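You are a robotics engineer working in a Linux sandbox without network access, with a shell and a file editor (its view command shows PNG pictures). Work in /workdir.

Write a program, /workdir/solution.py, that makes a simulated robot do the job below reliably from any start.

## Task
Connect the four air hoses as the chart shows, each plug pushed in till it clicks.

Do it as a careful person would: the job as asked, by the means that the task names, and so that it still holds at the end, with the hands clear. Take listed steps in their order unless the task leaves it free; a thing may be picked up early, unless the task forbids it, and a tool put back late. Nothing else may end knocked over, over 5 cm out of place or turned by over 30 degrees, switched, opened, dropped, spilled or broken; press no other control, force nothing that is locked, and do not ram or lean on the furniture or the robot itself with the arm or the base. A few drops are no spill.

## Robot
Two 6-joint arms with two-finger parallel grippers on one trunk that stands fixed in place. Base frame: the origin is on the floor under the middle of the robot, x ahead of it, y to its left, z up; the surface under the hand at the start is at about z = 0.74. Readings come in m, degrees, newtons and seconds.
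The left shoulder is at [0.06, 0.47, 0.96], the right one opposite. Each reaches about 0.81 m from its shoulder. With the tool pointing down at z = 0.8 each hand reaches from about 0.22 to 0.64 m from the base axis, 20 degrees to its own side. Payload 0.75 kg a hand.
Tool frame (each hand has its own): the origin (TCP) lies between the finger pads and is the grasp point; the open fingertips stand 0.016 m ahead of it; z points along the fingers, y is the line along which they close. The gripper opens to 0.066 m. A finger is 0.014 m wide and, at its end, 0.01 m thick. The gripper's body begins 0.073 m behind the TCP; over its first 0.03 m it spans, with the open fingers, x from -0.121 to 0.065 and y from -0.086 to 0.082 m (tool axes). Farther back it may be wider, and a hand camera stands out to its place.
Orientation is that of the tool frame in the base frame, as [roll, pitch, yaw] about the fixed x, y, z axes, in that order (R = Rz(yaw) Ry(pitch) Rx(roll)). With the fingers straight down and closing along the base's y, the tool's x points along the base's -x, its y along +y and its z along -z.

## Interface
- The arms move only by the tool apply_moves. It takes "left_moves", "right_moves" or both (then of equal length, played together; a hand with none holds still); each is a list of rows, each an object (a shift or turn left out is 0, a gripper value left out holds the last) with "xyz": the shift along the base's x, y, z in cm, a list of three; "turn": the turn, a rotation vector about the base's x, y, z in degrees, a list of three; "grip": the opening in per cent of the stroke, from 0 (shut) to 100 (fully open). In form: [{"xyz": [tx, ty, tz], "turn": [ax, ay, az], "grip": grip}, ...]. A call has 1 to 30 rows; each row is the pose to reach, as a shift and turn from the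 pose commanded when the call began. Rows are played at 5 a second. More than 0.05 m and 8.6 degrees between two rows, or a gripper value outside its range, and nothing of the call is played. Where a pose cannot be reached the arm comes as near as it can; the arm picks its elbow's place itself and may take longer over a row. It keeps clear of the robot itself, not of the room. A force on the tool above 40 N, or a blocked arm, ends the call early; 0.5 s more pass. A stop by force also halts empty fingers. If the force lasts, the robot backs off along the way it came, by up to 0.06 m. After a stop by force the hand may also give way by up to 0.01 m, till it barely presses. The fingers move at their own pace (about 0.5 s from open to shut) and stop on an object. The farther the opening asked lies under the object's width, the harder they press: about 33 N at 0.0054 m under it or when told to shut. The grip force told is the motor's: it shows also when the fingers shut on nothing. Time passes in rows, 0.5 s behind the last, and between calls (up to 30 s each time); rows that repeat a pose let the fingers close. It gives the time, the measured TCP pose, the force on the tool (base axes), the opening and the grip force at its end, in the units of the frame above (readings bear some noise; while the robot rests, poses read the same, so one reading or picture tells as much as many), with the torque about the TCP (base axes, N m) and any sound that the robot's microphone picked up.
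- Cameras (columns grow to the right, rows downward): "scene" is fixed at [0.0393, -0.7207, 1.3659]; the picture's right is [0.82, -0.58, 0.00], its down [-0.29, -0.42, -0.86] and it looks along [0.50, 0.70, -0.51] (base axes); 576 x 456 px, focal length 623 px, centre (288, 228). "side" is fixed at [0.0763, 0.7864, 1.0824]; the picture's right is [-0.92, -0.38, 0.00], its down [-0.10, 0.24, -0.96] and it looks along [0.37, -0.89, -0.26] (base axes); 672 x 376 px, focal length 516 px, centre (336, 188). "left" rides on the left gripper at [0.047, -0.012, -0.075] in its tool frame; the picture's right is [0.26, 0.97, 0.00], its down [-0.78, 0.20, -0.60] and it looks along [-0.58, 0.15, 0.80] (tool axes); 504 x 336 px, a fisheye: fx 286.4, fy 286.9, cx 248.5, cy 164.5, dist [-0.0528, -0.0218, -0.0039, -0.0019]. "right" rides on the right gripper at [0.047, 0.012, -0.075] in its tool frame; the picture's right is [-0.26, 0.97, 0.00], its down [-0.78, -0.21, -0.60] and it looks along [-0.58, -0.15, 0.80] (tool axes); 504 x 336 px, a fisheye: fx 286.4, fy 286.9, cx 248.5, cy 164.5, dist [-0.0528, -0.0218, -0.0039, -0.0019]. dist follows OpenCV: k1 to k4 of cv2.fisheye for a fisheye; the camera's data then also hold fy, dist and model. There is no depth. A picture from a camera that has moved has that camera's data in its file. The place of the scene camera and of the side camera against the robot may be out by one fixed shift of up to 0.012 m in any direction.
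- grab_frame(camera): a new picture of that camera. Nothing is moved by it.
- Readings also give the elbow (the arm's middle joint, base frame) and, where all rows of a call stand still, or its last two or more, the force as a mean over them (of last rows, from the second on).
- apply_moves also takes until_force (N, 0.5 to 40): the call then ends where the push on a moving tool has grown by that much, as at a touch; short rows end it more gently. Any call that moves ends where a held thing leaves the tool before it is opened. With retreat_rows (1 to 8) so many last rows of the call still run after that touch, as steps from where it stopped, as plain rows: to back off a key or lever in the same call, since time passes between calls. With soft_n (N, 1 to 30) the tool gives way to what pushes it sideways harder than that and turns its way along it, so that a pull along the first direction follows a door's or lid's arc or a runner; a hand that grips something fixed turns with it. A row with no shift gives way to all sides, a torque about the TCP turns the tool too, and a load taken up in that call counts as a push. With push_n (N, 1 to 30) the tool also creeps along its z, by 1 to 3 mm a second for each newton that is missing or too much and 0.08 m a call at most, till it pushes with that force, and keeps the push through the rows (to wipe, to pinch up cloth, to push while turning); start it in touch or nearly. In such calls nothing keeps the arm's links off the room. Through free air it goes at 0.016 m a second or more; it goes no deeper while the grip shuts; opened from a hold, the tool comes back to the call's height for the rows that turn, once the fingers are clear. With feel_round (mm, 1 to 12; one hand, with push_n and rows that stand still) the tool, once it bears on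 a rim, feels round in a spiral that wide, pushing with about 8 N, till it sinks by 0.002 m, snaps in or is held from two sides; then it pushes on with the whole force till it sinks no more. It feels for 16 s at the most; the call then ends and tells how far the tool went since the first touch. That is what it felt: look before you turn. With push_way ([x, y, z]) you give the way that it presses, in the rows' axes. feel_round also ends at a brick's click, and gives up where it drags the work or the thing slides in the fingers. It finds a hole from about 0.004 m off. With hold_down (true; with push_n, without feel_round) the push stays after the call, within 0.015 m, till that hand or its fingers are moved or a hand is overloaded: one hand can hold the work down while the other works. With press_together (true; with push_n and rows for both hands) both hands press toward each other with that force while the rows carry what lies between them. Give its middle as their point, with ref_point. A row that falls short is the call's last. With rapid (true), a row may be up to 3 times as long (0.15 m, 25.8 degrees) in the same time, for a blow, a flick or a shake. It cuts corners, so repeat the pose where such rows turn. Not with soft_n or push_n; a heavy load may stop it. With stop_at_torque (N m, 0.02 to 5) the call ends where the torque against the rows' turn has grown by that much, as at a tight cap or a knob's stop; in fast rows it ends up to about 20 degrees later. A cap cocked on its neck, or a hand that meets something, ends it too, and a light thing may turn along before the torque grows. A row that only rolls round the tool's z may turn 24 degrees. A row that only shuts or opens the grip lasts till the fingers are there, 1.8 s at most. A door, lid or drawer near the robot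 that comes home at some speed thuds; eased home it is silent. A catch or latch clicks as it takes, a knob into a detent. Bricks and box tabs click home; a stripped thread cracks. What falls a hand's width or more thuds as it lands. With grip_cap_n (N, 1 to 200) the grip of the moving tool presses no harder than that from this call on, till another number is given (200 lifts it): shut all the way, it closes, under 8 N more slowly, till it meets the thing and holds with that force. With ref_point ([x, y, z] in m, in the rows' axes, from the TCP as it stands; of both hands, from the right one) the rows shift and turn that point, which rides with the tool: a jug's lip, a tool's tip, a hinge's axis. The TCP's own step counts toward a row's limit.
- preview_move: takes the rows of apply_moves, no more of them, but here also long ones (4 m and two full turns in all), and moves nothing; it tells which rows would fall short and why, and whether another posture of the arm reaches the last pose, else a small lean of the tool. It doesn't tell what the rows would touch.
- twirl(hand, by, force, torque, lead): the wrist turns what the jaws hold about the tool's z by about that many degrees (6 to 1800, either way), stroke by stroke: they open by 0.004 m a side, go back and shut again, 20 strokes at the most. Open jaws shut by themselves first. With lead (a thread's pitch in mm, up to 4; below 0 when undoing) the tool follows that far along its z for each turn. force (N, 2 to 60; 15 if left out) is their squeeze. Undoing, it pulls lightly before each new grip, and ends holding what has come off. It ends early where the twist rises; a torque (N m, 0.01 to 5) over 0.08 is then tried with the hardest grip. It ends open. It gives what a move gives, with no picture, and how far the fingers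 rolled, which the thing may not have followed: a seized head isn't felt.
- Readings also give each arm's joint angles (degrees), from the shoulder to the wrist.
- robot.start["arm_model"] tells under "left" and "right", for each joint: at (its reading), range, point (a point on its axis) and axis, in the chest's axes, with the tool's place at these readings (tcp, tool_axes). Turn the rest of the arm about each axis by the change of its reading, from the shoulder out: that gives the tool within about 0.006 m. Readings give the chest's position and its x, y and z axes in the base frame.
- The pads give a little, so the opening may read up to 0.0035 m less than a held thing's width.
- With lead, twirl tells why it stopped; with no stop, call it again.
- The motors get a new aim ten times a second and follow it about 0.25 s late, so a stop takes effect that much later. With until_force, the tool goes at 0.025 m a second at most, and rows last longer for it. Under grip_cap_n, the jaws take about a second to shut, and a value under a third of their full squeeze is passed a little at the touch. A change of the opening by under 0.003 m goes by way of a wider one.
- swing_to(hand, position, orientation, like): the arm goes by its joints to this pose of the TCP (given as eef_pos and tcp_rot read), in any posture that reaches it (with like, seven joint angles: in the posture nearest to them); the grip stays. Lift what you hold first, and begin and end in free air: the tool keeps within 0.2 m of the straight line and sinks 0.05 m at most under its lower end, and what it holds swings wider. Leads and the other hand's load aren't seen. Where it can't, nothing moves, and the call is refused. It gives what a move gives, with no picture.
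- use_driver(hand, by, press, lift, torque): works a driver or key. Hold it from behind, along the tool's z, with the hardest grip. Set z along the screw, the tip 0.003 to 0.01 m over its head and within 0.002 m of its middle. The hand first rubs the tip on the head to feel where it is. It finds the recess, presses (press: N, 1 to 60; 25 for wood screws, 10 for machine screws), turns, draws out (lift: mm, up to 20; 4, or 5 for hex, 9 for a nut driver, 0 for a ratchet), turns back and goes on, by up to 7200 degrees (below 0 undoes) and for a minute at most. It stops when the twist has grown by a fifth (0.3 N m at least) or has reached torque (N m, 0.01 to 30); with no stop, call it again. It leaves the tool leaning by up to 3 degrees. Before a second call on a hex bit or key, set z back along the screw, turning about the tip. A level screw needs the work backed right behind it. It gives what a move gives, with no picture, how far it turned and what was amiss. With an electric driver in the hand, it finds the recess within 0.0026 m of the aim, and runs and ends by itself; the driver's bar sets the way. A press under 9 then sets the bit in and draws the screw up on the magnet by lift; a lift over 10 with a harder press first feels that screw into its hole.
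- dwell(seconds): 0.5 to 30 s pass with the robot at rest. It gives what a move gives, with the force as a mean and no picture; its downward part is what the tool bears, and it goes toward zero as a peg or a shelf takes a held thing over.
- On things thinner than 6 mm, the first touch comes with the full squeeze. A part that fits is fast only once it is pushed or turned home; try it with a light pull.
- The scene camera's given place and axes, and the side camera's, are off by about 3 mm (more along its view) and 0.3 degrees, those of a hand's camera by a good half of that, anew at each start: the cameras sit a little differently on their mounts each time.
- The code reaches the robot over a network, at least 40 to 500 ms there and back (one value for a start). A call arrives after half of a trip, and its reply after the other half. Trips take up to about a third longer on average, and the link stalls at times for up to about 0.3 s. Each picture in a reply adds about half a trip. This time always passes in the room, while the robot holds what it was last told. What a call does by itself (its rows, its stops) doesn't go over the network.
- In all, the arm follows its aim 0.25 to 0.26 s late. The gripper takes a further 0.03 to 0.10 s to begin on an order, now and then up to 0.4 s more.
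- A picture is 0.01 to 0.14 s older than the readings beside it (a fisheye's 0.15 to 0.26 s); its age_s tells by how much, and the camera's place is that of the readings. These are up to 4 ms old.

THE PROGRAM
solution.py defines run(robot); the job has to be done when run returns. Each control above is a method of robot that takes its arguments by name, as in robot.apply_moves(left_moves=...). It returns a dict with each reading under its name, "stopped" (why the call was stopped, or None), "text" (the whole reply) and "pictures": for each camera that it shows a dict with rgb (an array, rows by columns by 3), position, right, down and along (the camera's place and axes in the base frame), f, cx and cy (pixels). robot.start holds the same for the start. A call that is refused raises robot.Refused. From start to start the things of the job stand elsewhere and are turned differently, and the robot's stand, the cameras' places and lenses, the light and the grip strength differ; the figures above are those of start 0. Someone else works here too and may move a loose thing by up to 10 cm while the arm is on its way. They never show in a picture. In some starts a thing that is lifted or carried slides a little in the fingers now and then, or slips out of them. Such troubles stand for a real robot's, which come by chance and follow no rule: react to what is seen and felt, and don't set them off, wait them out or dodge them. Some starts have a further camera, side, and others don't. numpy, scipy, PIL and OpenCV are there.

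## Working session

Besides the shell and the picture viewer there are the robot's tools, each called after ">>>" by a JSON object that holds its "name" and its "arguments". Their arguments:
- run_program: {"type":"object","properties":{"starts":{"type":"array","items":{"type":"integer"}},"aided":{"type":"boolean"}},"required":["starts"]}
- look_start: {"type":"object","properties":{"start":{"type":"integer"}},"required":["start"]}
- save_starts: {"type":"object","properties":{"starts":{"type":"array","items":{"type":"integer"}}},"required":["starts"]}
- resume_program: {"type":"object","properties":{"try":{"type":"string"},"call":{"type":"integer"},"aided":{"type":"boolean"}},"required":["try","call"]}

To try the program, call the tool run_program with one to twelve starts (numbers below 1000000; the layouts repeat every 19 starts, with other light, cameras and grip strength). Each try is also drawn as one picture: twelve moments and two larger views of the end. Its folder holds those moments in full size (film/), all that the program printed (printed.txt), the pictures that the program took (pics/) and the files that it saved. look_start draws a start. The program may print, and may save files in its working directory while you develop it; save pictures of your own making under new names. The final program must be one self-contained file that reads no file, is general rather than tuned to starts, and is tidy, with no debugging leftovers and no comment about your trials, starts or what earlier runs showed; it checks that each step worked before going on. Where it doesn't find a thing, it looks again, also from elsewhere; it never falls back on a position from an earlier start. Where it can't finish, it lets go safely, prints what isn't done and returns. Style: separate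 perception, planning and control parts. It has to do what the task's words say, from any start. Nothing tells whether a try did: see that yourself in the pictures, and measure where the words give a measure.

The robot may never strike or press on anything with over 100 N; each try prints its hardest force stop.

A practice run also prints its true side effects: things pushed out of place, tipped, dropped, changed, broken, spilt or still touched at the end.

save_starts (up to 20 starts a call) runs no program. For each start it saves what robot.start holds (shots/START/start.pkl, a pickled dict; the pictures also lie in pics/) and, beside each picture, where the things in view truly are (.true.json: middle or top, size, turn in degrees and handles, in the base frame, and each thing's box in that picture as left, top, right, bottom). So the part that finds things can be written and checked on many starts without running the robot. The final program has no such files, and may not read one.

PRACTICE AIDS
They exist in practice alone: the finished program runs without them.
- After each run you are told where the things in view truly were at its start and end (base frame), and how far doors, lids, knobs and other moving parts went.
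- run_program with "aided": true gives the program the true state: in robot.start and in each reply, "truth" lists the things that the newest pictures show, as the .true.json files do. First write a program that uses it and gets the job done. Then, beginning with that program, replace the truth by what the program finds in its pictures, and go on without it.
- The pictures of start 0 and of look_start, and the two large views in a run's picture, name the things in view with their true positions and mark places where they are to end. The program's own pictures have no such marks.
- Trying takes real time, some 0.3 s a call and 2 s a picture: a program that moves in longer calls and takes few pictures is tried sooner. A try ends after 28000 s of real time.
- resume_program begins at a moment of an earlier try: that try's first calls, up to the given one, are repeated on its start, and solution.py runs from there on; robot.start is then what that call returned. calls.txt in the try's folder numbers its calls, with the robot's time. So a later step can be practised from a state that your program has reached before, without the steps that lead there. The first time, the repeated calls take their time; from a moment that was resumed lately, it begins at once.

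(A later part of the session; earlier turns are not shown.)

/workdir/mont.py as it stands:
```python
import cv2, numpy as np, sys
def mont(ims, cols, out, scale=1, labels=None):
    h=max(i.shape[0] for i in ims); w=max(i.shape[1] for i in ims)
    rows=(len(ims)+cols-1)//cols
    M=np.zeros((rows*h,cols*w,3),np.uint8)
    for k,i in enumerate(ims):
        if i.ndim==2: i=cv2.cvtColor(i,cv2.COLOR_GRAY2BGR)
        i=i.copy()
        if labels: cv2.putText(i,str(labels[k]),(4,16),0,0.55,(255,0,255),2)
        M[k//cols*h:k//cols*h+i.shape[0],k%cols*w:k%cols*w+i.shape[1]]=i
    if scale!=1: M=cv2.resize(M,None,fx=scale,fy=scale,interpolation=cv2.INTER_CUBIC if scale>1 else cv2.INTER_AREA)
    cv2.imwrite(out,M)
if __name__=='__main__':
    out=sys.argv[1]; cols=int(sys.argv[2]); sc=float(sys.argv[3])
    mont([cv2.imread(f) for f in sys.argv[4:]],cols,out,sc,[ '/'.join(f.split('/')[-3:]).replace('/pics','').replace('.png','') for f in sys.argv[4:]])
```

```bash
cd /workdir; cat src/p4_planning.py
```

```text
# ======================================================================================
# Planning
# ======================================================================================

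STAND_OFF = 0.028
CARRY_Z = TABLE_Z + 0.08
HOVER = 0.065
PLATFORM = np.array([[(-0.5, -0.7, 0.0), (0.17, 0.7, 0.835)]])
CHART_ZONE = np.array([[(0.085, -0.6, -0.04), (0.4, 0.6, 0.3)]])


def box_edges(low, high, spacing=0.009):
    """Points along the twelve edges of a box."""
    axes = [np.linspace(a, b, int((b - a) / spacing) + 2) for a, b in zip(low, high)]
    points = np.array(list(itertools.product(*axes)))
    return points[((points == low) | (points == high)).sum(axis=1) >= 2]


HAND_POINTS = np.vstack([box_edges(low, high) for low, high in HAND_BOXES])


@functools.lru_cache(maxsize=32)
def finger_points(opening):
    sections = [finger_sections(opening, side) for side in (-1, 1)]
    return np.vstack([np.linspace(a, b, 5).reshape(-1, 3) for finger in sections
                      for a, b in zip(finger, finger[1:])])


def gap_to_boxes(points, boxes):
    outside = np.maximum(boxes[:, 0] - points[:, None], points[:, None] - boxes[:, 1])
    return np.sqrt((np.maximum(outside, 0) ** 2).sum(axis=2).min())


def backed(tool, length):
    """The tool drawn back along its fingers."""
    return moved(tool, -length * tool[:3, 2])


def patch(x_range, y_range):
    """Points that cover a rectangle in a plug's level plane."""
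    xs, ys = np.meshgrid(np.arange(*x_range, 0.002), np.arange(*y_range, 0.002))
    return np.c_[xs.ravel(), ys.ravel(), np.zeros(xs.size)]


SPOT_CORE = patch((-0.024, 0.026), (-0.022, 0.023))
SPOT_SURROUND = patch((-0.06, 0.036), (-0.034, 0.035))[::3]


def grasping_pose(pose, opening, lean, roll=0.0, skew=0.0, rise=0.001):
    """The tool round a lying plug, with the fingertips at least rise above the table."""
    axes = tool_axes(heading(pose) + skew, lean, roll)
    tool = frame(axes, carry(pose, (-0.002, 0, 0)) - 0.009 * axes[:, 2])
    lowest = carry(tool, finger_points(opening))[:, 2].min()
    return backed(tool, max(0, TABLE_Z + rise - lowest) / -axes[2, 2])


def usual_hold(lean=np.radians(28)):
    pose = lying_pose(0, 0, 0)
    return squared(inverse(grasping_pose(pose, 0.03, lean)) @ pose)


@dataclass
class Grasp:
    """A way to take a lying plug; direct if the same hand can then put it into its port."""
    hand: str
    manner: tuple
    tool: np.ndarray
    opening: float
    direct: bool
    crowding: float
    cost: float


@dataclass
class Approach:
    """A held plug's way into a port, with the hand rolled about the port's axis."""
    fixture: np.ndarray
    port: int
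    held: np.ndarray
    roll: float

    def tool(self, depth, aside=(0, 0)):
        plug = port_pose(self.fixture, self.port, depth, self.roll)
        return moved(plug, self.fixture[:3, 1:3] @ aside) @ inverse(self.held)

    def tip(self, tool):
        """Where the plug's tip is, from the middle of the port's mouth."""
        return carry(inverse(self.fixture) @ tool @ self.held, PLUG_TIP * X) - PORT_Y[self.port] * Y


class Planner:
    LEANS = (28, 35, 22, 16, 8)
    ROLLS = (0, 7, -7, 14, -14, 21, -21, 28, -28)
    SKEWS = (0, 15, -15, 30, -30, 45, -45, 180, 160, -160, 140, -140)
    STYLES = ((0.031, 0.001, 0), (0.024, 0.001, 0.6), (0.028, 0.0045, 1.2))
    HAND_OVER_COST = 4

    def __init__(self, calibration, bench):
        self.calibration, self.bench = calibration, bench
        self.failures = []
        self.handed_over = None

    # --- reach and clearance ---

    def reaches(self, hand, tool, tight=False):
        """Whether the arm has this pose inside its range, neither stretched nor at a straight wrist."""
        joints = self.calibration.joints(hand, tool)
        limits = self.calibration.chains[hand].limits + np.radians([2.5, -2.5])
        _, _, elbow, forearm, bend, _ = np.degrees(joints)
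        return (np.all((joints > limits[:, 0]) & (joints < limits[:, 1])) and abs(forearm) < 125
                and elbow > (28 if tight else 36) and bend > (10 if tight else 14))

    def clearance(self, tool, opening, ignored=None):
        """How far the hand stays from the fixture, the chart, the robot's platform and the plugs."""
        fingers, body = carry(tool, finger_points(opening)), carry(tool, HAND_POINTS)
        points = np.vstack([fingers, body])
        local = carry(inverse(self.calibration.fixture), points)
        boxes = [FIXTURE_BOXES, CHART_ZONE] + [
            [[(-0.04, PORT_Y[port] - 0.008, -0.008), (0, PORT_Y[port] + 0.008, 0.008)]]
            for port in self.bench.home]
        gaps = [gap_to_boxes(local, np.vstack(boxes)), gap_to_boxes(points, PLATFORM),
                body[:, 2].min() - TABLE_Z - 0.018]
        for plug in self.bench.loose:
            if plug is not ignored and distance(plug.pose, tool) < 0.09:
                gaps.append(0.002 + gap_to_boxes(carry(inverse(plug.pose), fingers), np.array(
                    [[(PLUG_TAIL, -0.008, -0.008), (PLUG_TIP - 0.004, 0.008, 0.008)]])))
        return min(gaps)

    def route(self, hand, start, goal, opening, load=None):
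        """Joint readings to pass between two tool poses, as low as is clear; None if no way is."""
        needed = min(0.015, 0.8 * min(self.clearance(pose, opening) for pose in (start, goal)))
        floor = min(start[2, 3], goal[2, 3], TABLE_Z + 0.08) - 0.012
        for rise in (0, 0.03, 0.06, 0.1, 0.15):
            level = max(start[2, 3], goal[2, 3]) + rise
            poses = [start, goal]
            if rise:
                poses[1:1] = [moved(pose, (level - pose[2, 3]) * Z) for pose in (start, goal)]
            path = [self.calibration.joints(hand, pose) for pose in poses]
            tools = [self.calibration.tool(hand, joints) for first, second in zip(path, path[1:])
                     for joints in np.linspace(first, second, 12)]
            if all(self.clearance(tool, opening) >= needed and tool[2, 3] > floor
                   and (load is None or self._load_is_clear(tool @ load)) for tool in tools):
                return path[1:]
        return None

    def _load_is_clear(self, plug):
        points = carry(inverse(self.calibration.fixture) @ plug, np.vstack([BARREL, NIPPLE]))
        return gap_to_boxes(points, FIXTURE_BOXES) > 0.004

    # --- insertions ---

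    def approach(self, hand, port, held, tight=False, first_roll=0.0):
        """The least rolled way in which this hand can put the held plug into the port, or None."""
        for roll in [first_roll, *np.radians([0, 8, -8, 16, -16, 24, -24] + [30, -30] * tight)]:
            approach = Approach(self.calibration.fixture, port, held, roll)
            home, outside = approach.tool(NIPPLE_LENGTH), approach.tool(-STAND_OFF)
            poses = (approach.tool(NIPPLE_LENGTH + 0.004), outside, moved(outside, 0.04 * Z))
            if (all(self.reaches(hand, pose, tight) for pose in poses)
                    and min(self.clearance(backed(home, back), 0.026) for back in (0, 0.02))
                    > (0.001 if tight else 0.003)):
                return approach
        return None

    # --- grasps ---

    def _manners(self, hand, port):
        """Lean, roll and skew of the hand against a lying plug, in degrees, the easiest first."""
        manners = []
        for lean in self.LEANS:
            approach = self.approach(hand, port, usual_hold(np.radians(lean)))
            for roll, skew in itertools.product(self.ROLLS, self.SKEWS):
                direct = approach is not None and skew == 0 and abs(roll) < 15
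                askew = abs((skew + 90) % 180 - 90)
                cost = (abs(lean - 28) / 20 + (abs(roll) / 9) ** 1.5 + (askew / 14) ** 1.5 + (askew > 0)
                        + 2 * (abs(skew) > 90) + (3 * abs(approach.roll) if direct else self.HAND_OVER_COST))
                manners.append((cost, direct, (lean, roll, skew)))
        return sorted(manners)

    def best_grasp(self, hand, plug, like=None):
        """The easiest grasp; one in the manner of like is kept unless another is clearly better."""
        best = None
        for floor, direct, angles in self._manners(hand, plug.port):
            if best and floor >= best.cost:
                break
            for opening, rise, extra in self.STYLES:
                tool = grasping_pose(plug.pose, opening, *np.radians(angles), rise)
                if not (self.reaches(hand, tool) and self.reaches(hand, backed(tool, HOVER))):
                    break
                if min(self.clearance(backed(tool, back), opening, plug) for back in (0, 0.03)) < 0.004:
                    continue
                side = patch((-0.015, 0.01), (0.0105, opening / 2 + 0.005))
                clutter = self.bench.clutter(carry(plug.pose, np.vstack([side, side * (1, -1, 1)])))
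                crowding = min(8, 60 * clutter) * (1 if rise < 0.004 else 0.5)
                manner = (plug.port, hand, opening, *angles)
                cost = (floor + extra + crowding + 0.7 * (like is not None and like.manner[3:] != angles)
                        + sum((failed == manner) + 0.7 * (failed[:3] == manner[:3]) for failed in self.failures))
                if best is None or cost < best.cost:
                    best = Grasp(hand, manner, tool, opening, direct, crowding, cost)
        return best

    # --- handing over by way of the table ---

    def best_spot(self, plug, hand, hold):
        """Where this hand lays the plug down, for a hand to take it squarely and put it into its port."""
        takers = [taker for taker in HANDS if self.approach(taker, plug.port, usual_hold())]
        best, best_cost = None, np.inf
        for cost, *place in self._spots(plug, hold.firm):
            if cost >= best_cost:
                break
            spot = lying_pose(*place)
            tool = spot @ inverse(squared(hold.pose))
            if (self.reaches(hand, tool) and self.reaches(hand, moved(tool, 0.07 * Z))
                    and self.clearance(tool, 0.03, plug) > 0.012):
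                able = {taker for taker in HANDS if self._takes_easily(taker, spot, plug)}
                cost += 0 if able.intersection(takers) else self.HAND_OVER_COST if able else np.inf
                if cost < best_cost:
                    best, best_cost = spot, cost
        return best

    def _spots(self, plug, firm):
        """Free places with their costs, the cheapest first. A loose hold makes a long way costly."""
        others = [other for other in self.bench.loose if other is not plug]
        colours = [colour for colour in COLOURS if colour != plug.colour]
        target, anchor = port_pose(self.calibration.fixture, plug.port), self._other_end(plug)
        spots = []
        for x, y in itertools.product(np.arange(0.3, target[0, 3] - 0.04, 0.02), np.arange(-0.36, 0.37, 0.02)):
            for yaw in np.radians([0, 25, -25, 50, -50, 75, -75, 95, -95]):
                spot = lying_pose(x, y, yaw)
                tail = carry(spot, (-0.08, 0, 0))
                if (np.linalg.norm(tail - anchor) > HOSE_LENGTH - 0.12
                        or any(distance(other.pose, spot) < 0.055 for other in others)):
                    continue
                hose = np.vstack([np.linspace(spot[:3, 3], tail, 5), np.linspace(tail, anchor, 12)])
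                swing = np.arccos(np.clip(spot[:3, 0] @ plug.pose[:3, 0], -1, 1))
                cost = ((6 if firm else 16) * distance(spot, plug.pose) + (0.1 if firm else 1) * swing
                        + 5 * distance(spot, target) + 0.3 * abs(yaw)
                        + 80 * self.bench.clutter(carry(spot, SPOT_CORE), colours)
                        + 20 * self.bench.clutter(carry(spot, SPOT_SURROUND), colours)
                        + sum(0.7 for other in others if other.colour != plug.colour
                              and np.linalg.norm(hose - other.pose[:3, 3], axis=1).min() < 0.035))
                spots.append((cost, x, y, yaw))
        return sorted(spots)

    def _takes_easily(self, hand, spot, plug):
        """Whether the usual grasp is open to this hand even if the plug comes to lie a little off."""
        offsets = ((0.012, 0, 0), (0, -0.012 * SIDE[hand], 0), (0, 0, 0.25), (0, 0, -0.25))
        tools = [lying_pose(*(np.r_[spot[:2, 3], heading(spot)] + offset)) @ inverse(usual_hold())
                 for offset in offsets]
        return all(self.reaches(hand, tool) and self.reaches(hand, backed(tool, HOVER))
                   and self.clearance(tool, 0.031, plug) > 0.005 for tool in tools)

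    def _other_end(self, plug):
        """Roughly where the hose leaves its other plug; a loose one gives way somewhat."""
        for port, colour in self.bench.home.items():
            if colour == plug.colour:
                return carry(port_pose(self.calibration.fixture, port), (-0.05, 0, 0))
        ends = [other for other in self.bench.loose if other is not plug and other.colour == plug.colour]
        return carry((ends or [plug])[0].pose, (-0.1, 0, 0))

    # --- the order of work ---

    def assign_ports(self, wiring):
        """Give each loose plug a port; the two ends of a hose keep their sides, so that it doesn't curl."""
        for colour, ports in wiring.items():
            plugs = [plug for plug in self.bench.loose if plug.colour == colour]
            free = sorted(set(ports) - set(self.bench.home) - {plug.port for plug in plugs})
            plugs = [plug for plug in plugs if plug.port is None]
            leftward = np.cross(Z, sum(plug.pose[:3, 0] for plug in plugs) + 0.01 * X)
            for plug, port in zip(sorted(plugs, key=lambda plug: -plug.pose[:3, 3] @ leftward), free):
                plug.port = port

    def next_step(self, wiring):
        """The plug to take next and its grasp: free ones first, and those that hoses would later cover."""
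        self.assign_ports(wiring)
        best, best_rank = None, np.inf
        for plug in sorted(self.bench.loose, key=self._patience):
            if self._patience(plug) >= best_rank:
                break
            grasps = [grasp for grasp in (self.best_grasp(hand, plug) for hand in HANDS) if grasp]
            if grasps:
                grasp = min(grasps, key=lambda grasp: grasp.cost)
                rank = self._patience(plug) + grasp.crowding + 0.05 * grasp.cost
                if rank < best_rank:
                    best, best_rank = (plug, grasp), rank
        return best

    def _patience(self, plug):
        """How well a plug can wait: the nearer to the fixture, the sooner a hose will cover it."""
        return (25 * (self.calibration.fixture[0, 3] - plug.pose[0, 3]) + 4 * (plug.port in VALVE_PORTS)
                + 1.5 * sum(failed[0] == plug.port for failed in self.failures)
                - 10 * (plug.port == self.handed_over))
```

```bash
cd /workdir; cat src/p5_control.py
```

```text
# ======================================================================================
# Control
# ======================================================================================

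class Setback(Exception):
    """A step that didn't work and may be tried again."""


class Link:
    """The robot and its latest readings."""

    def __init__(self, robot):
        self.robot, self.readings = robot, robot.start

    def move(self, hand, rows):
        """Play rows; returns why they were stopped, or None."""
        try:
            self.readings = self.robot.apply_moves(**{hand + "_moves": rows})
        except self.robot.Refused as refusal:
            return f"refused: {refusal}"
        return self.readings["stopped"]

    def stay(self, hand):
        """Make the pose that is read the commanded one; returns whether the robot did so."""
        try:
            self.readings = self.robot.swing_to(
                hand=hand, position=self.readings[hand + "_eef_pos"],
                orientation=self.readings[hand + "_tcp_rot"], like=self.readings[hand + "_joint angles"])
        except self.robot.Refused:
            return False
        return not self.readings["stopped"]

    def read_pose(self, hand):
        rotation = Rotation.from_euler("xyz", self.readings[hand + "_tcp_rot"], degrees=True)
        return frame(rotation.as_matrix(), self.readings[hand + "_eef_pos"])

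    def heard_click(self):
        return any(line.startswith("heard") and ("snap" in line or "click" in line)
                   for line in self.readings["text"].splitlines())


class Arm:
    """Moves one arm to true poses. Its joints sag under load and stop short by their friction,
    so the aim leads the goal by both, and by what the last free move still lacked."""

    SAG = np.radians([0, 0.141, 0.131, 0, 0.5, 0])
    FRICTION = np.radians([0.115, 0.12, 0.4, 0.2, 0.16, 0.2])
    FRICTION_BY_LOAD = np.radians([0, 0.087, 0, 0, 0, 0])
    STIFFNESS = np.array([110, 400, 340, 80, 100, 40])
    STILL = np.radians([0.06, 0.06, 0.08, 0.12, 0.1, 0.15])
    MOST_BIAS = np.radians([0.6, 0.6, 0.6, 1, 1, 1])

    def __init__(self, hand, link, calibration):
        self.hand, self.link, self.calibration = hand, link, calibration
        self.chain = calibration.chains[hand]
        self.aim, self.aim_known = self.joints, False
        self.ways, self.bias, self.bias_at = np.zeros(6), np.zeros(6), self.joints
        self.hold = None

    @property
    def joints(self):
        return self.chain.solve(self.link.read_pose(self.hand))

    @property
    def tool(self):
        return self.calibration.tool(self.hand, self.joints)

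    @property
    def opening(self):
        return self.link.readings[self.hand + "_width"]

    @property
    def force(self):
        return np.array(self.link.readings[self.hand + "_wrist_force"])

    def _lead(self, joints):
        load = self.chain.holding_torques(joints)
        return self.SAG * load + self.ways * (self.FRICTION + self.FRICTION_BY_LOAD * np.abs(load))

    def _bias(self, joints):
        return self.bias * np.exp(-(np.abs(joints - self.bias_at)[:3].max() / np.radians(15)) ** 2)

    def _find_aim(self):
        """At the start and after a stop the robot's aim isn't known; set it anew."""
        if not self.aim_known:
            joints = self.joints
            self.aim_known = self.link.stay(self.hand)
            if self.aim_known:
                self.aim = joints

    def follow(self, path, pace=0.03, opening=None, touching=False):
        """Go through these joint readings in rows of about the length pace."""
        self._find_aim()
        aims, joints, driven = [], self.joints, np.zeros(6, bool)
        for goal in path:
            moving = np.abs(goal - joints) > self.STILL
            self.ways = np.where(moving, np.sign(goal - joints), self.ways)
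            joints, driven = np.where(moving, goal, joints), driven | moving
            aims.append(goal + self._lead(goal) + self._bias(goal))
        self._play(aims, pace, opening)
        joints = self.joints
        if np.abs(joints - path[-1]).max() > np.radians(3):
            self.aim_known = False
            raise Setback(f"the {self.hand} arm didn't get where it should")
        if not touching:
            lacking = np.clip(self.aim - joints - self._lead(joints), -self.MOST_BIAS, self.MOST_BIAS)
            self.bias, self.bias_at = np.where(driven, lacking, self._bias(joints)), joints

    def line(self, *goals, pace=0.015, **options):
        """Go straight from one true pose to the next."""
        poses = [self.tool]
        for goal in goals:
            start, twist = poses[-1], twist_between(poses[-1], goal)
            count = int(max(np.linalg.norm(twist[:3]) / pace, np.linalg.norm(twist[3:]) / 0.08)) + 1
            poses += [twisted(start, share * twist) for share in np.linspace(0, 1, count + 1)[1:]]
        self.follow([self.calibration.joints(self.hand, pose) for pose in poses[1:]], **options)

    def press(self, goal, force):
        """Aim at a pose, and as far beyond it as the joints give way under this force."""
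        self._find_aim()
        joints = self.calibration.joints(self.hand, goal)
        give = self.chain.torques(joints, force) / self.STIFFNESS
        self._play([joints + self._lead(joints) + self._bias(joints) + give], 0.008, None)

    def relax(self, goal):
        self.ways = np.zeros(6)
        self.press(goal, np.zeros(3))

    def grip(self, opening):
        if self.link.move(self.hand, [{"grip": 100 * opening / FULL_OPENING}] * 2):
            self.aim_known = False

    def _play(self, aims, pace, opening):
        steps = [step for first, second in zip([self.aim] + aims, aims)
                 for step in self._steps(first, second, pace)]
        for first in range(0, len(steps), 28):
            batch = steps[first:first + 28]
            origin, rows = self.chain.forward(self.aim), []
            for joints in batch + batch[-1:]:
                twist = twist_between(origin, self.chain.forward(joints))
                shift, rotation = twist.reshape(2, 3) @ origin[:3, :3].T
                rows.append({"xyz": (100 * shift).tolist(), "turn": np.degrees(rotation).tolist()})
            if opening is not None:
                rows[0]["grip"] = 100 * opening / FULL_OPENING
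            stopped = self.link.move(self.hand, rows)
            if stopped:
                self.aim, self.aim_known = self.joints, False
                raise Setback(f"the {self.hand} arm: {stopped}")
            self.aim = batch[-1]

    def _steps(self, first, second, pace):
        """The aims after first, up to second, close enough together to be rows."""
        poses = [self.chain.forward(joints) for joints in np.linspace(first, second, 9)]
        twists = np.array([twist_between(a, b) for a, b in zip(poses, poses[1:])]).reshape(-1, 2, 3)
        shift, angle = 8 * np.linalg.norm(twists, axis=2).max(axis=0)
        count = max(shift / pace, angle / np.radians(7.5), np.abs(second - first).max() / np.radians(12))
        return np.linspace(first, second, int(count) + 2)[1:]


class Eyes:
    """Takes pictures with the hand cameras and keeps calibration and bench up to date."""

    def __init__(self, link, calibration, bench):
        self.link, self.calibration, self.bench = link, calibration, bench

    def picture(self, arm):
        data = self.link.robot.grab_frame(camera=arm.hand)["pictures"][arm.hand]
        return Picture(data, arm.tool @ self.calibration.mount(arm.hand), arm.tool, arm.opening)

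    def locate(self, arm, picture, taken=()):
        """Calibrate on the fixture in the picture; returns its pose as seen there, or None."""
        fixture, spread = self.calibration.fixture, self.calibration.spread(arm.hand, arm.joints)
        doubt, start = np.sqrt(np.diag(spread)[:3].max()), None
        if doubt > 0.003 and not self.bench.home:
            start = match_rings(picture, fixture, spread, 5 if doubt > 0.012 else 2)
            if start is None:
                return None
        fit = fit_face(picture, fixture, 4 * spread, [*self.bench.home, *taken], start)
        if fit is None or fit.edges < 25 or fit.support < 0.6:
            return None
        seen = inverse(picture.camera) @ fit.pose
        self.calibration.add_view(arm.hand, arm.joints, seen, fit.information)
        picture.tool, picture.camera = arm.tool, arm.tool @ self.calibration.mount(arm.hand)
        return picture.camera @ seen

    def look(self, arm):
        """Look at the table with an empty hand; returns the plugs seen."""
        picture = self.picture(arm)
        self.locate(arm, picture)
        if self.calibration.count(arm.hand) < 2:
            return []
        return self.bench.update(picture, self.calibration.fixture)

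    def look_at_held(self, arm, colour):
        """Measure the arm's hold anew; returns the fixture's pose as seen past the plug, or None."""
        picture = self.picture(arm)
        arm.hold = find_held_plug(picture, colour, squared(arm.hold.pose), arm.opening)
        if arm.hold is None:
            raise Setback(f"the {colour} plug isn't between the fingers")
        for part in (BARREL, NIPPLE):
            picture.hidden |= grown(picture.silhouette(carry(picture.tool @ arm.hold.pose, part)), 3)
        return self.locate(arm, picture)

    def look_at_ports(self, arm, colours):
        """For those of the ports that are well in view: how deep a plug of its colour is in, or None."""
        picture = self.picture(arm)
        seen = self.locate(arm, picture, colours)
        fixture = self.calibration.fixture if seen is None else seen
        barrels = {port: carry(port_pose(fixture, port), BARREL) for port in colours}
        return {port: find_seated_plug(picture, colours[port], fixture, port)
                for port, barrel in barrels.items()
                if picture.range_to(barrel).max() < 0.26 and picture.shows(picture.project(barrel)).mean() > 0.8}

    def would_show(self, hand, tool, points):
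        """Which points the hand's camera would show well from this pose, past the open fingers."""
        data = self.link.robot.start["pictures"][hand]
        picture = Picture(data, tool @ self.calibration.mount(hand), tool, FULL_OPENING)
        return picture.shows(picture.project(points), 14) & (picture.range_to(points) < 0.46)


class Hands:
    """The arms' skills: going places, picking, laying down and inserting."""

    PARKED = (0.34, 0.36, 0.96, -90, 0)
    NUDGES = 0.0012 * np.array([(0, 0), (0, 0), (1, 0), (-1, 0), (0, 1), (0, -1)])
    PUSHES = ((0.008, 4), (0.011, 9), (0.014, 14), (0.014, 19), (0.014, 24), (0.014, 29))

    def __init__(self, link, calibration, planner, eyes):
        self.link, self.planner, self.eyes = link, planner, eyes
        self.arms = {hand: Arm(hand, link, calibration) for hand in HANDS}

    # --- going places ---

    def go(self, arm, goal, opening=None):
        widest = round(max(arm.opening, opening or 0), 3)
        path = self.planner.route(arm.hand, arm.tool, goal, widest, arm.hold and arm.hold.pose)
        if path is None:
            raise Setback(f"there is no clear way for the {arm.hand} hand")
        arm.follow(path, pace=0.02 if arm.hold else 0.04, opening=opening)

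    def park(self, hand):
        arm, pose = self.arms[hand], look_out(hand, *self.PARKED)
        if distance(arm.tool, pose) > 0.03:
            self.go(arm, pose, FULL_OPENING)

    def take_turn(self, hand):
        """This hand's arm, with the other one out of its way."""
        self.park(HANDS[1 - HANDS.index(hand)])
        return self.arms[hand]

    def _carry(self, arm, goal, height):
        """Lift the plug to this height, take it across and lower it to the goal."""
        over = [moved(pose, max(0, height - (pose @ arm.hold.pose)[2, 3]) * Z) for pose in (arm.tool, goal)]
        for pose in over + [goal]:
            if distance(arm.tool, pose) > 0.01 or pose is goal:
                self.go(arm, pose)
            if arm.opening < 0.012:
                raise Setback("the plug slipped out of the fingers")

    # --- picking and laying down ---

    def pick(self, plug, grasp):
        """Take the plug off the table."""
        arm = self.take_turn(grasp.hand)
        self.go(arm, backed(grasp.tool, HOVER), 0.04)
        grasp = self._regard(arm, plug, grasp, HOVER)
        arm.line(backed(grasp.tool, 0.02), opening=grasp.opening)
        grasp = self._regard(arm, plug, grasp, 0.02)
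        arm.line(backed(grasp.tool, 0.012), grasp.tool, pace=0.006, opening=grasp.opening, touching=True)
        self._close_on(arm, plug.colour, plug.pose)
        arm.line(moved(arm.tool, 0.025 * Z), pace=0.008)
        self.eyes.look_at_held(arm, plug.colour)

    def _regard(self, arm, plug, grasp, back):
        """Look at the plug from just behind its grasp, and follow it if it lies elsewhere."""
        for _ in range(3):
            if plug not in self.eyes.look(arm):
                raise Setback(f"the {plug.colour} plug isn't where it was")
            grasp = self.planner.best_grasp(arm.hand, plug, like=grasp)
            if grasp is None:
                raise Setback(f"the {plug.colour} plug can't be grasped as it lies")
            twist = twist_between(arm.tool, backed(grasp.tool, back))
            if np.linalg.norm(twist[:2]) < 0.15 * back + 0.002 and np.linalg.norm(twist[3:]) < 0.15:
                return grasp
            if back < HOVER:
                arm.line(backed(arm.tool, 0.02), backed(grasp.tool, back + 0.02), backed(grasp.tool, back))
            else:
                self.go(arm, backed(grasp.tool, back))
        raise Setback(f"the {plug.colour} plug doesn't stay where it is seen")

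    @staticmethod
    def _close_on(arm, colour, pose):
        expected = squared(inverse(arm.tool) @ pose)
        arm.grip(0)
        if not 0.0135 < arm.opening < 0.018:
            raise Setback(f"the fingers closed to {1000 * arm.opening:.1f} mm, not on the {colour} plug alone")
        arm.hold = Hold(expected, False)

    def lay_down(self, arm, plug, spot):
        def laying_pose():
            tool = spot @ inverse(squared(arm.hold.pose))
            return moved(tool, max(0, TABLE_Z + 0.001 - carry(tool, finger_points(0.02))[:, 2].min()) * Z)

        height = min(CARRY_Z, TABLE_Z + 0.03 + 0.3 * distance(arm.tool, laying_pose()))
        self._carry(arm, moved(laying_pose(), 0.022 * Z), height)
        self.eyes.look_at_held(arm, plug.colour)
        arm.line(laying_pose(), pace=0.006, touching=True)
        plug.pose = spot
        self.let_go(arm)

    @staticmethod
    def let_go(arm):
        arm.hold = None
        arm.grip(0.026)
        arm.line(backed(arm.tool, 0.045))

    # --- inserting ---

    def insert(self, arm, plug, planned):
        """Bring the held plug to its port and push it home; returns whether it clicked."""
        approach = arm.hold.firm and self.planner.approach(arm.hand, plug.port, arm.hold.pose, tight=planned)
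        if approach:
            self._carry(arm, approach.tool(-STAND_OFF), CARRY_Z)
        for nudge in self.NUDGES:
            approach = approach and self._sight(arm, plug, approach)
            if approach:
                arm.line(approach.tool(-0.007), pace=0.008)
                approach = self._sight(arm, plug, approach)
            if not approach:
                return False
            if self._enter(arm, approach, nudge) and self._push_home(arm, approach):
                return True
            arm.line(approach.tool(-0.02), pace=0.006)
        return False

    def _sight(self, arm, plug, approach):
        """The approach anew, by plug and port as one picture shows them."""
        seen = self.eyes.look_at_held(arm, plug.colour)
        approach = arm.hold.firm and self.planner.approach(arm.hand, plug.port, arm.hold.pose, True, approach.roll)
        if approach and seen is not None:
            shift = port_pose(seen, plug.port, PLUG_TIP) - port_pose(approach.fixture, plug.port, PLUG_TIP)
            approach.fixture = moved(approach.fixture, shift[:3, 3])
        return approach

    @staticmethod
    def _enter(arm, approach, nudge):
        """Feed the tip in without force; returns whether it went into the bore."""
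        arm.line(approach.tool(-0.003, nudge), approach.tool(0.0045, nudge), pace=0.0025, touching=True)
        return approach.tip(arm.tool)[0] > 0.0025

    def _push_home(self, arm, approach):
        """Push harder by steps until the plug clicks; returns whether it did."""
        for depth, force in self.PUSHES:
            try:
                arm.press(approach.tool(depth), force * approach.fixture[:3, 0])
            except Setback:
                break
            if self.link.heard_click() or np.linalg.norm(arm.force) > 35:
                break
        clicked = self.link.heard_click()
        arm.relax(approach.tool(NIPPLE_LENGTH if clicked else min(approach.tip(arm.tool)[0], NIPPLE_LENGTH)))
        return clicked

    def press_seated(self, port, colour, depth):
        """Take hold of a plug that sits in its port short of home, and push it on."""
        for hand in HANDS:
            approach = self.planner.approach(hand, port, usual_hold())
            if approach:
                arm, tool = self.take_turn(hand), approach.tool(depth)
                self.go(arm, backed(tool, HOVER), 0.03)
                arm.line(backed(tool, 0.02))
                arm.line(tool, pace=0.006)
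                try:
                    self._close_on(arm, colour, tool @ approach.held)
                    self._push_home(arm, approach)
                finally:
                    self.let_go(arm)
                return


def look_out(hand, x, y, z, yaw, lean):
    """A pose to look from, given for the left hand and mirrored for the right one."""
    return frame(tool_axes(*np.radians([SIDE[hand] * yaw, lean])), (x, SIDE[hand] * y, z))
```

```bash
cd /workdir; cat src/p6_job.py src/dev.py t_view.py t_plan.py
```

```text
# ======================================================================================
# Job
# ======================================================================================

OVERVIEWS = ((0.33, 0.1, 1.0, 0, 38), (0.33, -0.02, 1.0, 0, 38), (0.33, 0.2, 1.02, 0, 38),
             (0.37, 0.08, 0.97, 0, 42))
LOOK_OUTS = (Hands.PARKED, (0.34, 0.2, 0.95, -85, 0), (0.34, 0.12, 0.95, 80, 0), (0.34, 0.3, 0.95, 80, 0),
             (0.24, 0.12, 0.98, 0, -5), (0.25, 0.3, 0.97, 0, -5), (0.26, 0.02, 0.96, 0, 0),
             (0.32, 0.06, 0.94, 0, 12), (0.32, 0.2, 0.94, 0, 12), (0.32, 0.34, 0.94, 0, 12))
HOME_DEPTH = NIPPLE_LENGTH - 0.003
MOST_STEPS = 45


def calibration_poses(hand, fixture):
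    """Poses that show the fixture's face from near by and from several sides."""
    side = SIDE[hand]
    for back, y, z, yaw, lean, roll in ((0.15, 0.14, 0.93, 0, 32, 0), (0.11, 0.12, 0.86, 30, 30, 0),
                                        (0.12, 0.1, 0.85, -75, 25, 15), (0.09, 0.17, 0.85, -40, 25, -10),
                                        (0.08, 0.06, 0.84, 0, 30, -15), (0.08, 0.23, 0.83, 0, 32, 5)):
        place = (fixture[0, 3] - back, side * max(0.02, y + side * fixture[1, 3]), z)
        yield frame(tool_axes(*np.radians([side * yaw, lean, side * roll])), place)


class Job:
    def __init__(self, robot):
        self.link = Link(robot)
        start = robot.start
        chest = frame(nearest_rotation(np.array(start["chest axes"]).T), start["chest position"])
        chains = {hand: Chain(start["arm_model"][hand], chest) for hand in HANDS}
        mounts = {}
        for hand in HANDS:
            data = start["pictures"][hand]
            axes = nearest_rotation(np.array([data["right"], data["down"], data["along"]]).T)
            mounts[hand] = inverse(self.link.read_pose(hand)) @ frame(axes, data["position"])
        self.calibration, self.bench = Calibration(chains, mounts), Bench()
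        self.planner = Planner(self.calibration, self.bench)
        self.eyes = Eyes(self.link, self.calibration, self.bench)
        self.hands = Hands(self.link, self.calibration, self.planner, self.eyes)
        self.wiring = {"yellow": (2, 6), "green": (3, 7), "blue": (4, 0), "red": (5, 1)}

    # --- looking ---

    def stand(self, hand, pose):
        """The arm, brought to this pose with open fingers; None if it doesn't get there."""
        arm = self.hands.arms[hand]
        if distance(arm.tool, pose) < 0.02 and np.linalg.norm(twist_between(arm.tool, pose)[3:]) < 0.15:
            return arm
        if not self.planner.reaches(hand, pose) or self.planner.clearance(pose, FULL_OPENING) < 0.025:
            return None
        try:
            self.hands.go(self.hands.take_turn(hand), pose, FULL_OPENING)
        except Setback as setback:
            print(setback)
            return None
        return arm

    def look_from(self, hand, pose):
        arm = self.stand(hand, pose)
        if arm:
            self.eyes.look(arm)

    def calibrate(self, hand):
        for place in OVERVIEWS:
            self.look_from(hand, look_out(hand, *place))
            if self.calibration.count(hand):
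                break
        for pose in calibration_poses(hand, self.calibration.fixture):
            self.look_from(hand, pose)

    def survey(self, most_views):
        """Look over the table until all loose plugs are seen, each time from where most is to be learnt."""
        views = [(hand, look_out(hand, *place)) for hand in HANDS for place in LOOK_OUTS]
        for _ in range(most_views):
            if self.bench.accounted_for():
                return
            self.look_from(*views.pop(np.argmax([self._promise(*view) for view in views])))

    def _promise(self, hand, pose):
        """What a view is likely to add, less the effort of getting there."""
        stale = [plug.pose[:3, 3] for plug in self.bench.loose if plug not in self.bench.fresh]
        missing = sum(map(self.bench.wanted, COLOURS)) - len(self.bench.loose)
        cells = self.bench.grid[::8, ::8][~self.bench.surveyed[::8, ::8]]
        cells = cells[(np.abs(cells[:, 0] - self.calibration.fixture[0, 3] + 0.15) < 0.15)
                      & (np.abs(cells[:, 1]) < 0.45)]
        shown = self.eyes.would_show(hand, pose, np.vstack([*stale, cells]))
        other = self.hands.arms[HANDS[1 - HANDS.index(hand)]]
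        effort = distance(self.hands.arms[hand].tool, pose)
        if effort > 0.02:
            effort += distance(other.tool, look_out(other.hand, *Hands.PARKED))
        return shown[:len(stale)].sum() + (0.1 + missing) * shown[len(stale):].sum() / 400 - effort

    # --- working ---

    def work(self, plug, grasp):
        """Take a plug and put it into its port or, if this hand can't, lay it down for a better grasp."""
        arm, origin = self.hands.arms[grasp.hand], plug.pose
        self.planner.handed_over = None
        try:
            self.hands.pick(plug, grasp)
            if self.hands.insert(arm, plug, grasp.direct):
                self.hands.let_go(arm)
            else:
                if grasp.direct:
                    self.planner.failures.append(grasp.manner)
                spot = self.planner.best_spot(plug, arm.hand, arm.hold)
                self.hands.lay_down(arm, plug, origin if spot is None else spot)
                self.planner.handed_over = plug.port
                return
        except Setback as setback:
            print(setback)
            self.planner.failures.append(grasp.manner)
            self._free_hand(arm, plug, origin)
        finally:
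            self.bench.disturb()
        if distance(arm.tool, port_pose(self.calibration.fixture, plug.port)) < 0.1:
            self.check_ports(arm, {plug.port: plug.colour})

    def _free_hand(self, arm, plug, origin):
        """After a setback: put back what the hand still holds, open it and draw it away."""
        if arm.hold and arm.opening > 0.012:
            try:
                return self.hands.lay_down(arm, plug, origin)
            except Setback as setback:
                print(setback)
        try:
            self.hands.let_go(arm)
        except Setback as setback:
            print(setback)

    def check_ports(self, arm, colours):
        """See which of these ports hold their plugs and note it; returns the ports that were in view."""
        depths = self.eyes.look_at_ports(arm, colours)
        for port, depth in depths.items():
            self.bench.home.pop(port, None)
            if depth is not None:
                self.bench.loose = [plug for plug in self.bench.loose if plug.port != port]
                if depth < HOME_DEPTH:
                    self.hands.press_seated(port, colours[port], depth)
                self.bench.home[port] = colours[port]
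        return set(depths)

    def run(self):
        for hand in HANDS:
            self.calibrate(hand)
        for _ in range(MOST_STEPS):
            if len(self.bench.home) == len(PORT_Y):
                break
            self.survey(4)
            step = self.planner.next_step(self.wiring)
            if step is None:
                self.bench.disturb()
                self.survey(2 * len(LOOK_OUTS))
                step = self.planner.next_step(self.wiring)
            if step is None:
                break
            self.work(*step)
        for hand in HANDS:
            self.hands.park(hand)


def run(robot):
    Job(robot).run()


# ---- development wrapper (not part of the final program) ----
import pickle, time, traceback, builtins
np.set_printoptions(precision=2, suppress=True, linewidth=200)
LOG = []; _OUT = []; _SUM = []; _STATE = []
def _n(): return len(LOG) - 1
def _log(*a): _OUT.append(' '.join(map(str, a)))
def print(*a): _log('!!', *a); _SUM.append('#%d ' % _n() + ' '.join(map(str, a))[:110])
class _Rec:
    def __init__(s, r): s._r = r; s.start = r.start; s.Refused = r.Refused; LOG.append(('start', {}, r.start))
    def __getattr__(s, k):
        f = getattr(s._r, k)
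        def g(**a):
            try: r = f(**a)
            except s.Refused as e: _log('REFUSED', k, e); raise
            LOG.append((k, a, r))
            for l in r['text'].splitlines():
                if l.startswith('heard'): _log('      #%d' % _n(), l)
            return r
        return g
def _pose(T):
    return '(%.4f %.4f %.4f) yaw %.1f pitch %.1f' % (*T[:3, 3], np.degrees(heading(T)), np.degrees(np.arcsin(T[2, 0])))
def _wrap(cls, name, after=None, before=None):
    f = getattr(cls, name); static = isinstance(cls.__dict__[name], staticmethod)
    def g(*a, **k):
        if before: before(*a, **k)
        t = time.process_time(); r = f(*a, **k)
        _CPU[name] = _CPU.get(name, 0) + time.process_time() - t
        if after: after(r, *a, **k)
        return r
    setattr(cls, name, staticmethod(g) if static else g)
_CPU = {}
def _follow(r, s, path, *a, **k):
    g = s.calibration.tool(s.hand, path[-1])
    _log('      #%d %s t=%.0f' % (_n(), s.hand[0], s.link.readings['time_s']), s.tool[:3, 3] * 1000, 'miss', (s.tool - g)[:3, 3] * 1000, 'bias', np.degrees(s.bias), 'F', s.force, 'w', s.opening)
_wrap(Arm, 'follow', _follow)
_wrap(Arm, 'press', lambda r, s, g, f: _log('      #%d press %.0f' % (_n(), np.linalg.norm(f)), 'miss', (s.tool - g)[:3, 3] * 1000, np.degrees(twist_between(g, s.tool)[3:]), 'lack', np.degrees(s.aim - s.joints), 'F', s.force, 'w', s.opening))
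_wrap(Arm, 'grip', lambda r, s, o: _log('      #%d grip' % _n(), o, s.opening, 'F', s.force, _pose(s.tool)))
def _loc(r, s, arm, *a, **k):
    c = s.calibration
    _log('    #%d locate' % _n(), arm.hand, None if r is None else twist_between(c.fixture, r) * ([1000] * 3 + [57.3] * 3), _pose(c.fixture), np.degrees(c.offsets(arm.hand)))
_wrap(Eyes, 'locate', _loc)
def _plugs(r): return '; '.join('%s%s %.3f %.3f %.3f %.0f l%.1f' % (p.colour[0], '' if p.port is None else p.port, *p.pose[:3, 3], np.degrees(heading(p.pose)), p.lead) for p in r)
_wrap(Eyes, 'look', lambda r, s, arm: _log('    #%d plugs' % _n(), _plugs(r)))
def _pic(r, s, arm): _STATE.append(dict(n=_n(), hand=arm.hand, camera=r.camera, tool=r.tool, opening=arm.opening, fixture=s.calibration.fixture, home=dict(s.bench.home), hold=arm.hold and arm.hold.pose, values=s.calibration.values, loose=[(p.colour, p.pose, p.port) for p in s.bench.loose]))
_wrap(Eyes, 'picture', _pic)
_wrap(Eyes, 'look_at_held', lambda r, s, arm, c: _log('    #%d held' % _n(), arm.hold.pose[:3, 3] * 1000, 'lean %.1f yaw %.1f' % (np.degrees(np.arctan2(arm.hold.pose[2, 0], -arm.hold.pose[0, 0])), np.degrees(arm.hold.pose[1, 0])), 'firm', arm.hold.firm, 'w', arm.opening))
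_wrap(Eyes, 'look_at_ports', lambda r, s, arm, c: _log('    #%d PORTS' % _n(), {p: d and round(d * 1000, 1) for p, d in r.items()}))
def _g(g): return '%s cost %.1f crowd %.1f direct %d' % (g.manner, g.cost, g.crowding, g.direct)
def _step(r, s, w):
    _log('STEP #%d' % _n(), r and (r[0].colour, _pose(r[0].pose), _g(r[1]))); _log('   known', _plugs(s.bench.loose), 'stale', [p.port for p in s.bench.loose if p not in s.bench.fresh])
    if r: _SUM.append('%s%d%s' % (r[0].colour[0], r[0].port, r[1].hand[0].upper()))
_wrap(Planner, 'next_step', _step)
_wrap(Planner, 'best_spot'); _wrap(Job, 'survey'); _wrap(Planner, 'route')
_wrap(Hands, '_regard', lambda r, s, arm, p, g, b: _log('  REGARD', _g(r), _pose(p.pose)))
_wrap(Hands, 'lay_down', None, lambda s, arm, p, spot: (_log('  LAY', _pose(spot)), _SUM.append('lay')))
_wrap(Hands, '_sight', lambda r, s, arm, p, a: _log('  SIGHT', r and (r.tip(arm.tool) * 1000, round(np.degrees(r.roll)))))
_wrap(Hands, '_enter', lambda r, arm, a, n: (_log('  ENTER', r, a.tip(arm.tool) * 1000, 'nudge', n * 1000), r or _SUM.append('miss')))
_wrap(Hands, '_push_home', lambda r, s, arm, a: (_log('  PUSH', r, a.tip(arm.tool) * 1000), _SUM.append('click' if r else 'NOCLICK')))
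_wrap(Hands, 'press_seated', None, lambda s, *a: print('press_seated', a))
_run = run
def run(robot):
    try: _run(_Rec(robot))
    except Exception: print(traceback.format_exc()[-300:]); _log(traceback.format_exc())
    finally:
        _log('cpu', {k: round(v) for k, v in _CPU.items()})
        open('log.txt', 'w').write('\n'.join(_OUT) + '\n'); builtins.print(' '.join(_SUM)[-900:])
        pickle.dump(_STATE, open('state.pkl', 'wb'))
        pickle.dump([(k, a, dict(r, pictures={c: {n: v for n, v in p.items() if n != 'rgb'} for c, p in r['pictures'].items()})) for k, a, r in LOG], open('log.pkl', 'wb'))
from t_rec import *
import json
from mont import mont
def state(run): return {s['n']:s for s in pickle.load(open(f'runs/{run}/state.pkl','rb'))}
def load(run,n,S=None):
    s=(S or state(run))[n]; f=f"runs/{run}/pics/{n:03d}_{s['hand']}"
    d=json.load(open(f+'.json')); d['rgb']=cv2.imread(f+'.png')[...,::-1].copy()
    return Picture(d,s['camera'],s['tool'],s['opening']),d['rgb'][...,::-1].copy(),s
def draw(im,pic,pose,col=(255,0,255),k=1):
    for P in (BARREL,NIPPLE):
        u=(pic.project(carry(pose,P))+0.5)*k-0.5; cv2.polylines(im,[cv2.convexHull(np.round(u*16).astype(np.int32))],True,col,1,cv2.LINE_AA,4)
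if __name__=='__main__':
    ims=[];lab=[]
    for a in sys.argv[1:]:
        run,ns=a.split(':'); S=state(run)
        for n in ns.split(','):
            n=max(k for k in S if k<=int(n)); pic,im,s=load(run,n,S)
            if s['hold'] is None:
                b=Bench(); b.home=s['home']
                for p in b.update(pic,s['fixture']): draw(im,pic,p.pose)
            ims.append(im); lab.append(f'{run}#{n}')
    mont(ims,3 if len(ims)>4 else 2,'v/a.png',1,lab)
import pickle,time,sys
src=''.join(open('src/'+f).read() for f in sorted(__import__('os').listdir('src')) if f[0]=='p')
exec(src)
from cam import truth
np.set_printoptions(precision=2,suppress=True,linewidth=190)
YC=dict(zip(range(19),[0,.1,-.05,0,-.1,.05,.05,.05,-.05,0,-.1,0,0,-.05,-.1,0,-.05,0,-.1]))
WIRING={'yellow':(2,6),'green':(3,7),'blue':(4,0),'red':(5,1)}
class R: pass
for n in map(int,sys.argv[1:]):
    r=R(); r.start=pickle.load(open(f'shots/{n}/start.pkl','rb')); job=Job(r); cal,b,pl=job.calibration,job.bench,job.planner
    cal.values[24]=(0.555 if n in(9,11,12,15,17) else 0.505)-0.53; cal.values[25]=YC[n]
    for t in truth(n):
        if 'plug' in t['name']:
            c=t['name'].split()[0]; yaw=np.radians((t['yaw']+90)%180-90+(90 if c in('yellow','green') else -90))
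            b.loose.append(Plug(c,twisted(lying_pose(*t['centre'][:2],yaw),np.r_[-0.003,0,0,0,0,0]),1,0.2))
    print('layout',n,len(b.loose),cal.fixture[:2,3], [pl.reaches(h,look_out(h,*p)) for h in HANDS[:1] for p in LOOK_OUTS])
    t=time.time(); print(np.array([job._promise('left',look_out('left',*p)) for p in LOOK_OUTS]),time.time()-t)
    for k in range(20):
        t=time.time(); st=pl.next_step(WIRING)
        if st is None: print('   STUCK' if b.loose else '   done',[(p.colour,p.pose[:2,3]) for p in b.loose]); break
        p,g=st; held=squared(inverse(g.tool)@p.pose); firm=abs(g.manner[4])<15
        a=firm and pl.approach(g.hand,p.port,held,True); t1=time.time()
        spot=None if a else pl.best_spot(p,g.hand,Hold(held,firm))
        print('  ',p.colour,p.pose[:2,3],'%.0f'%np.degrees(heading(p.pose)),g.manner,'%.1f'%g.cost,g.direct,'roll',a and round(np.degrees(a.roll)),'' if spot is None else ('spot',spot[:2,3],round(np.degrees(heading(spot)))),'%.1fs %.1fs'%(t1-t,time.time()-t1))
        pl.handed_over=None
        if a: b.loose.remove(p); b.home[p.port]=p.colour
        elif spot is None: print('NO SPOT'); break
        else: p.pose=spot; pl.handed_over=p.port
```

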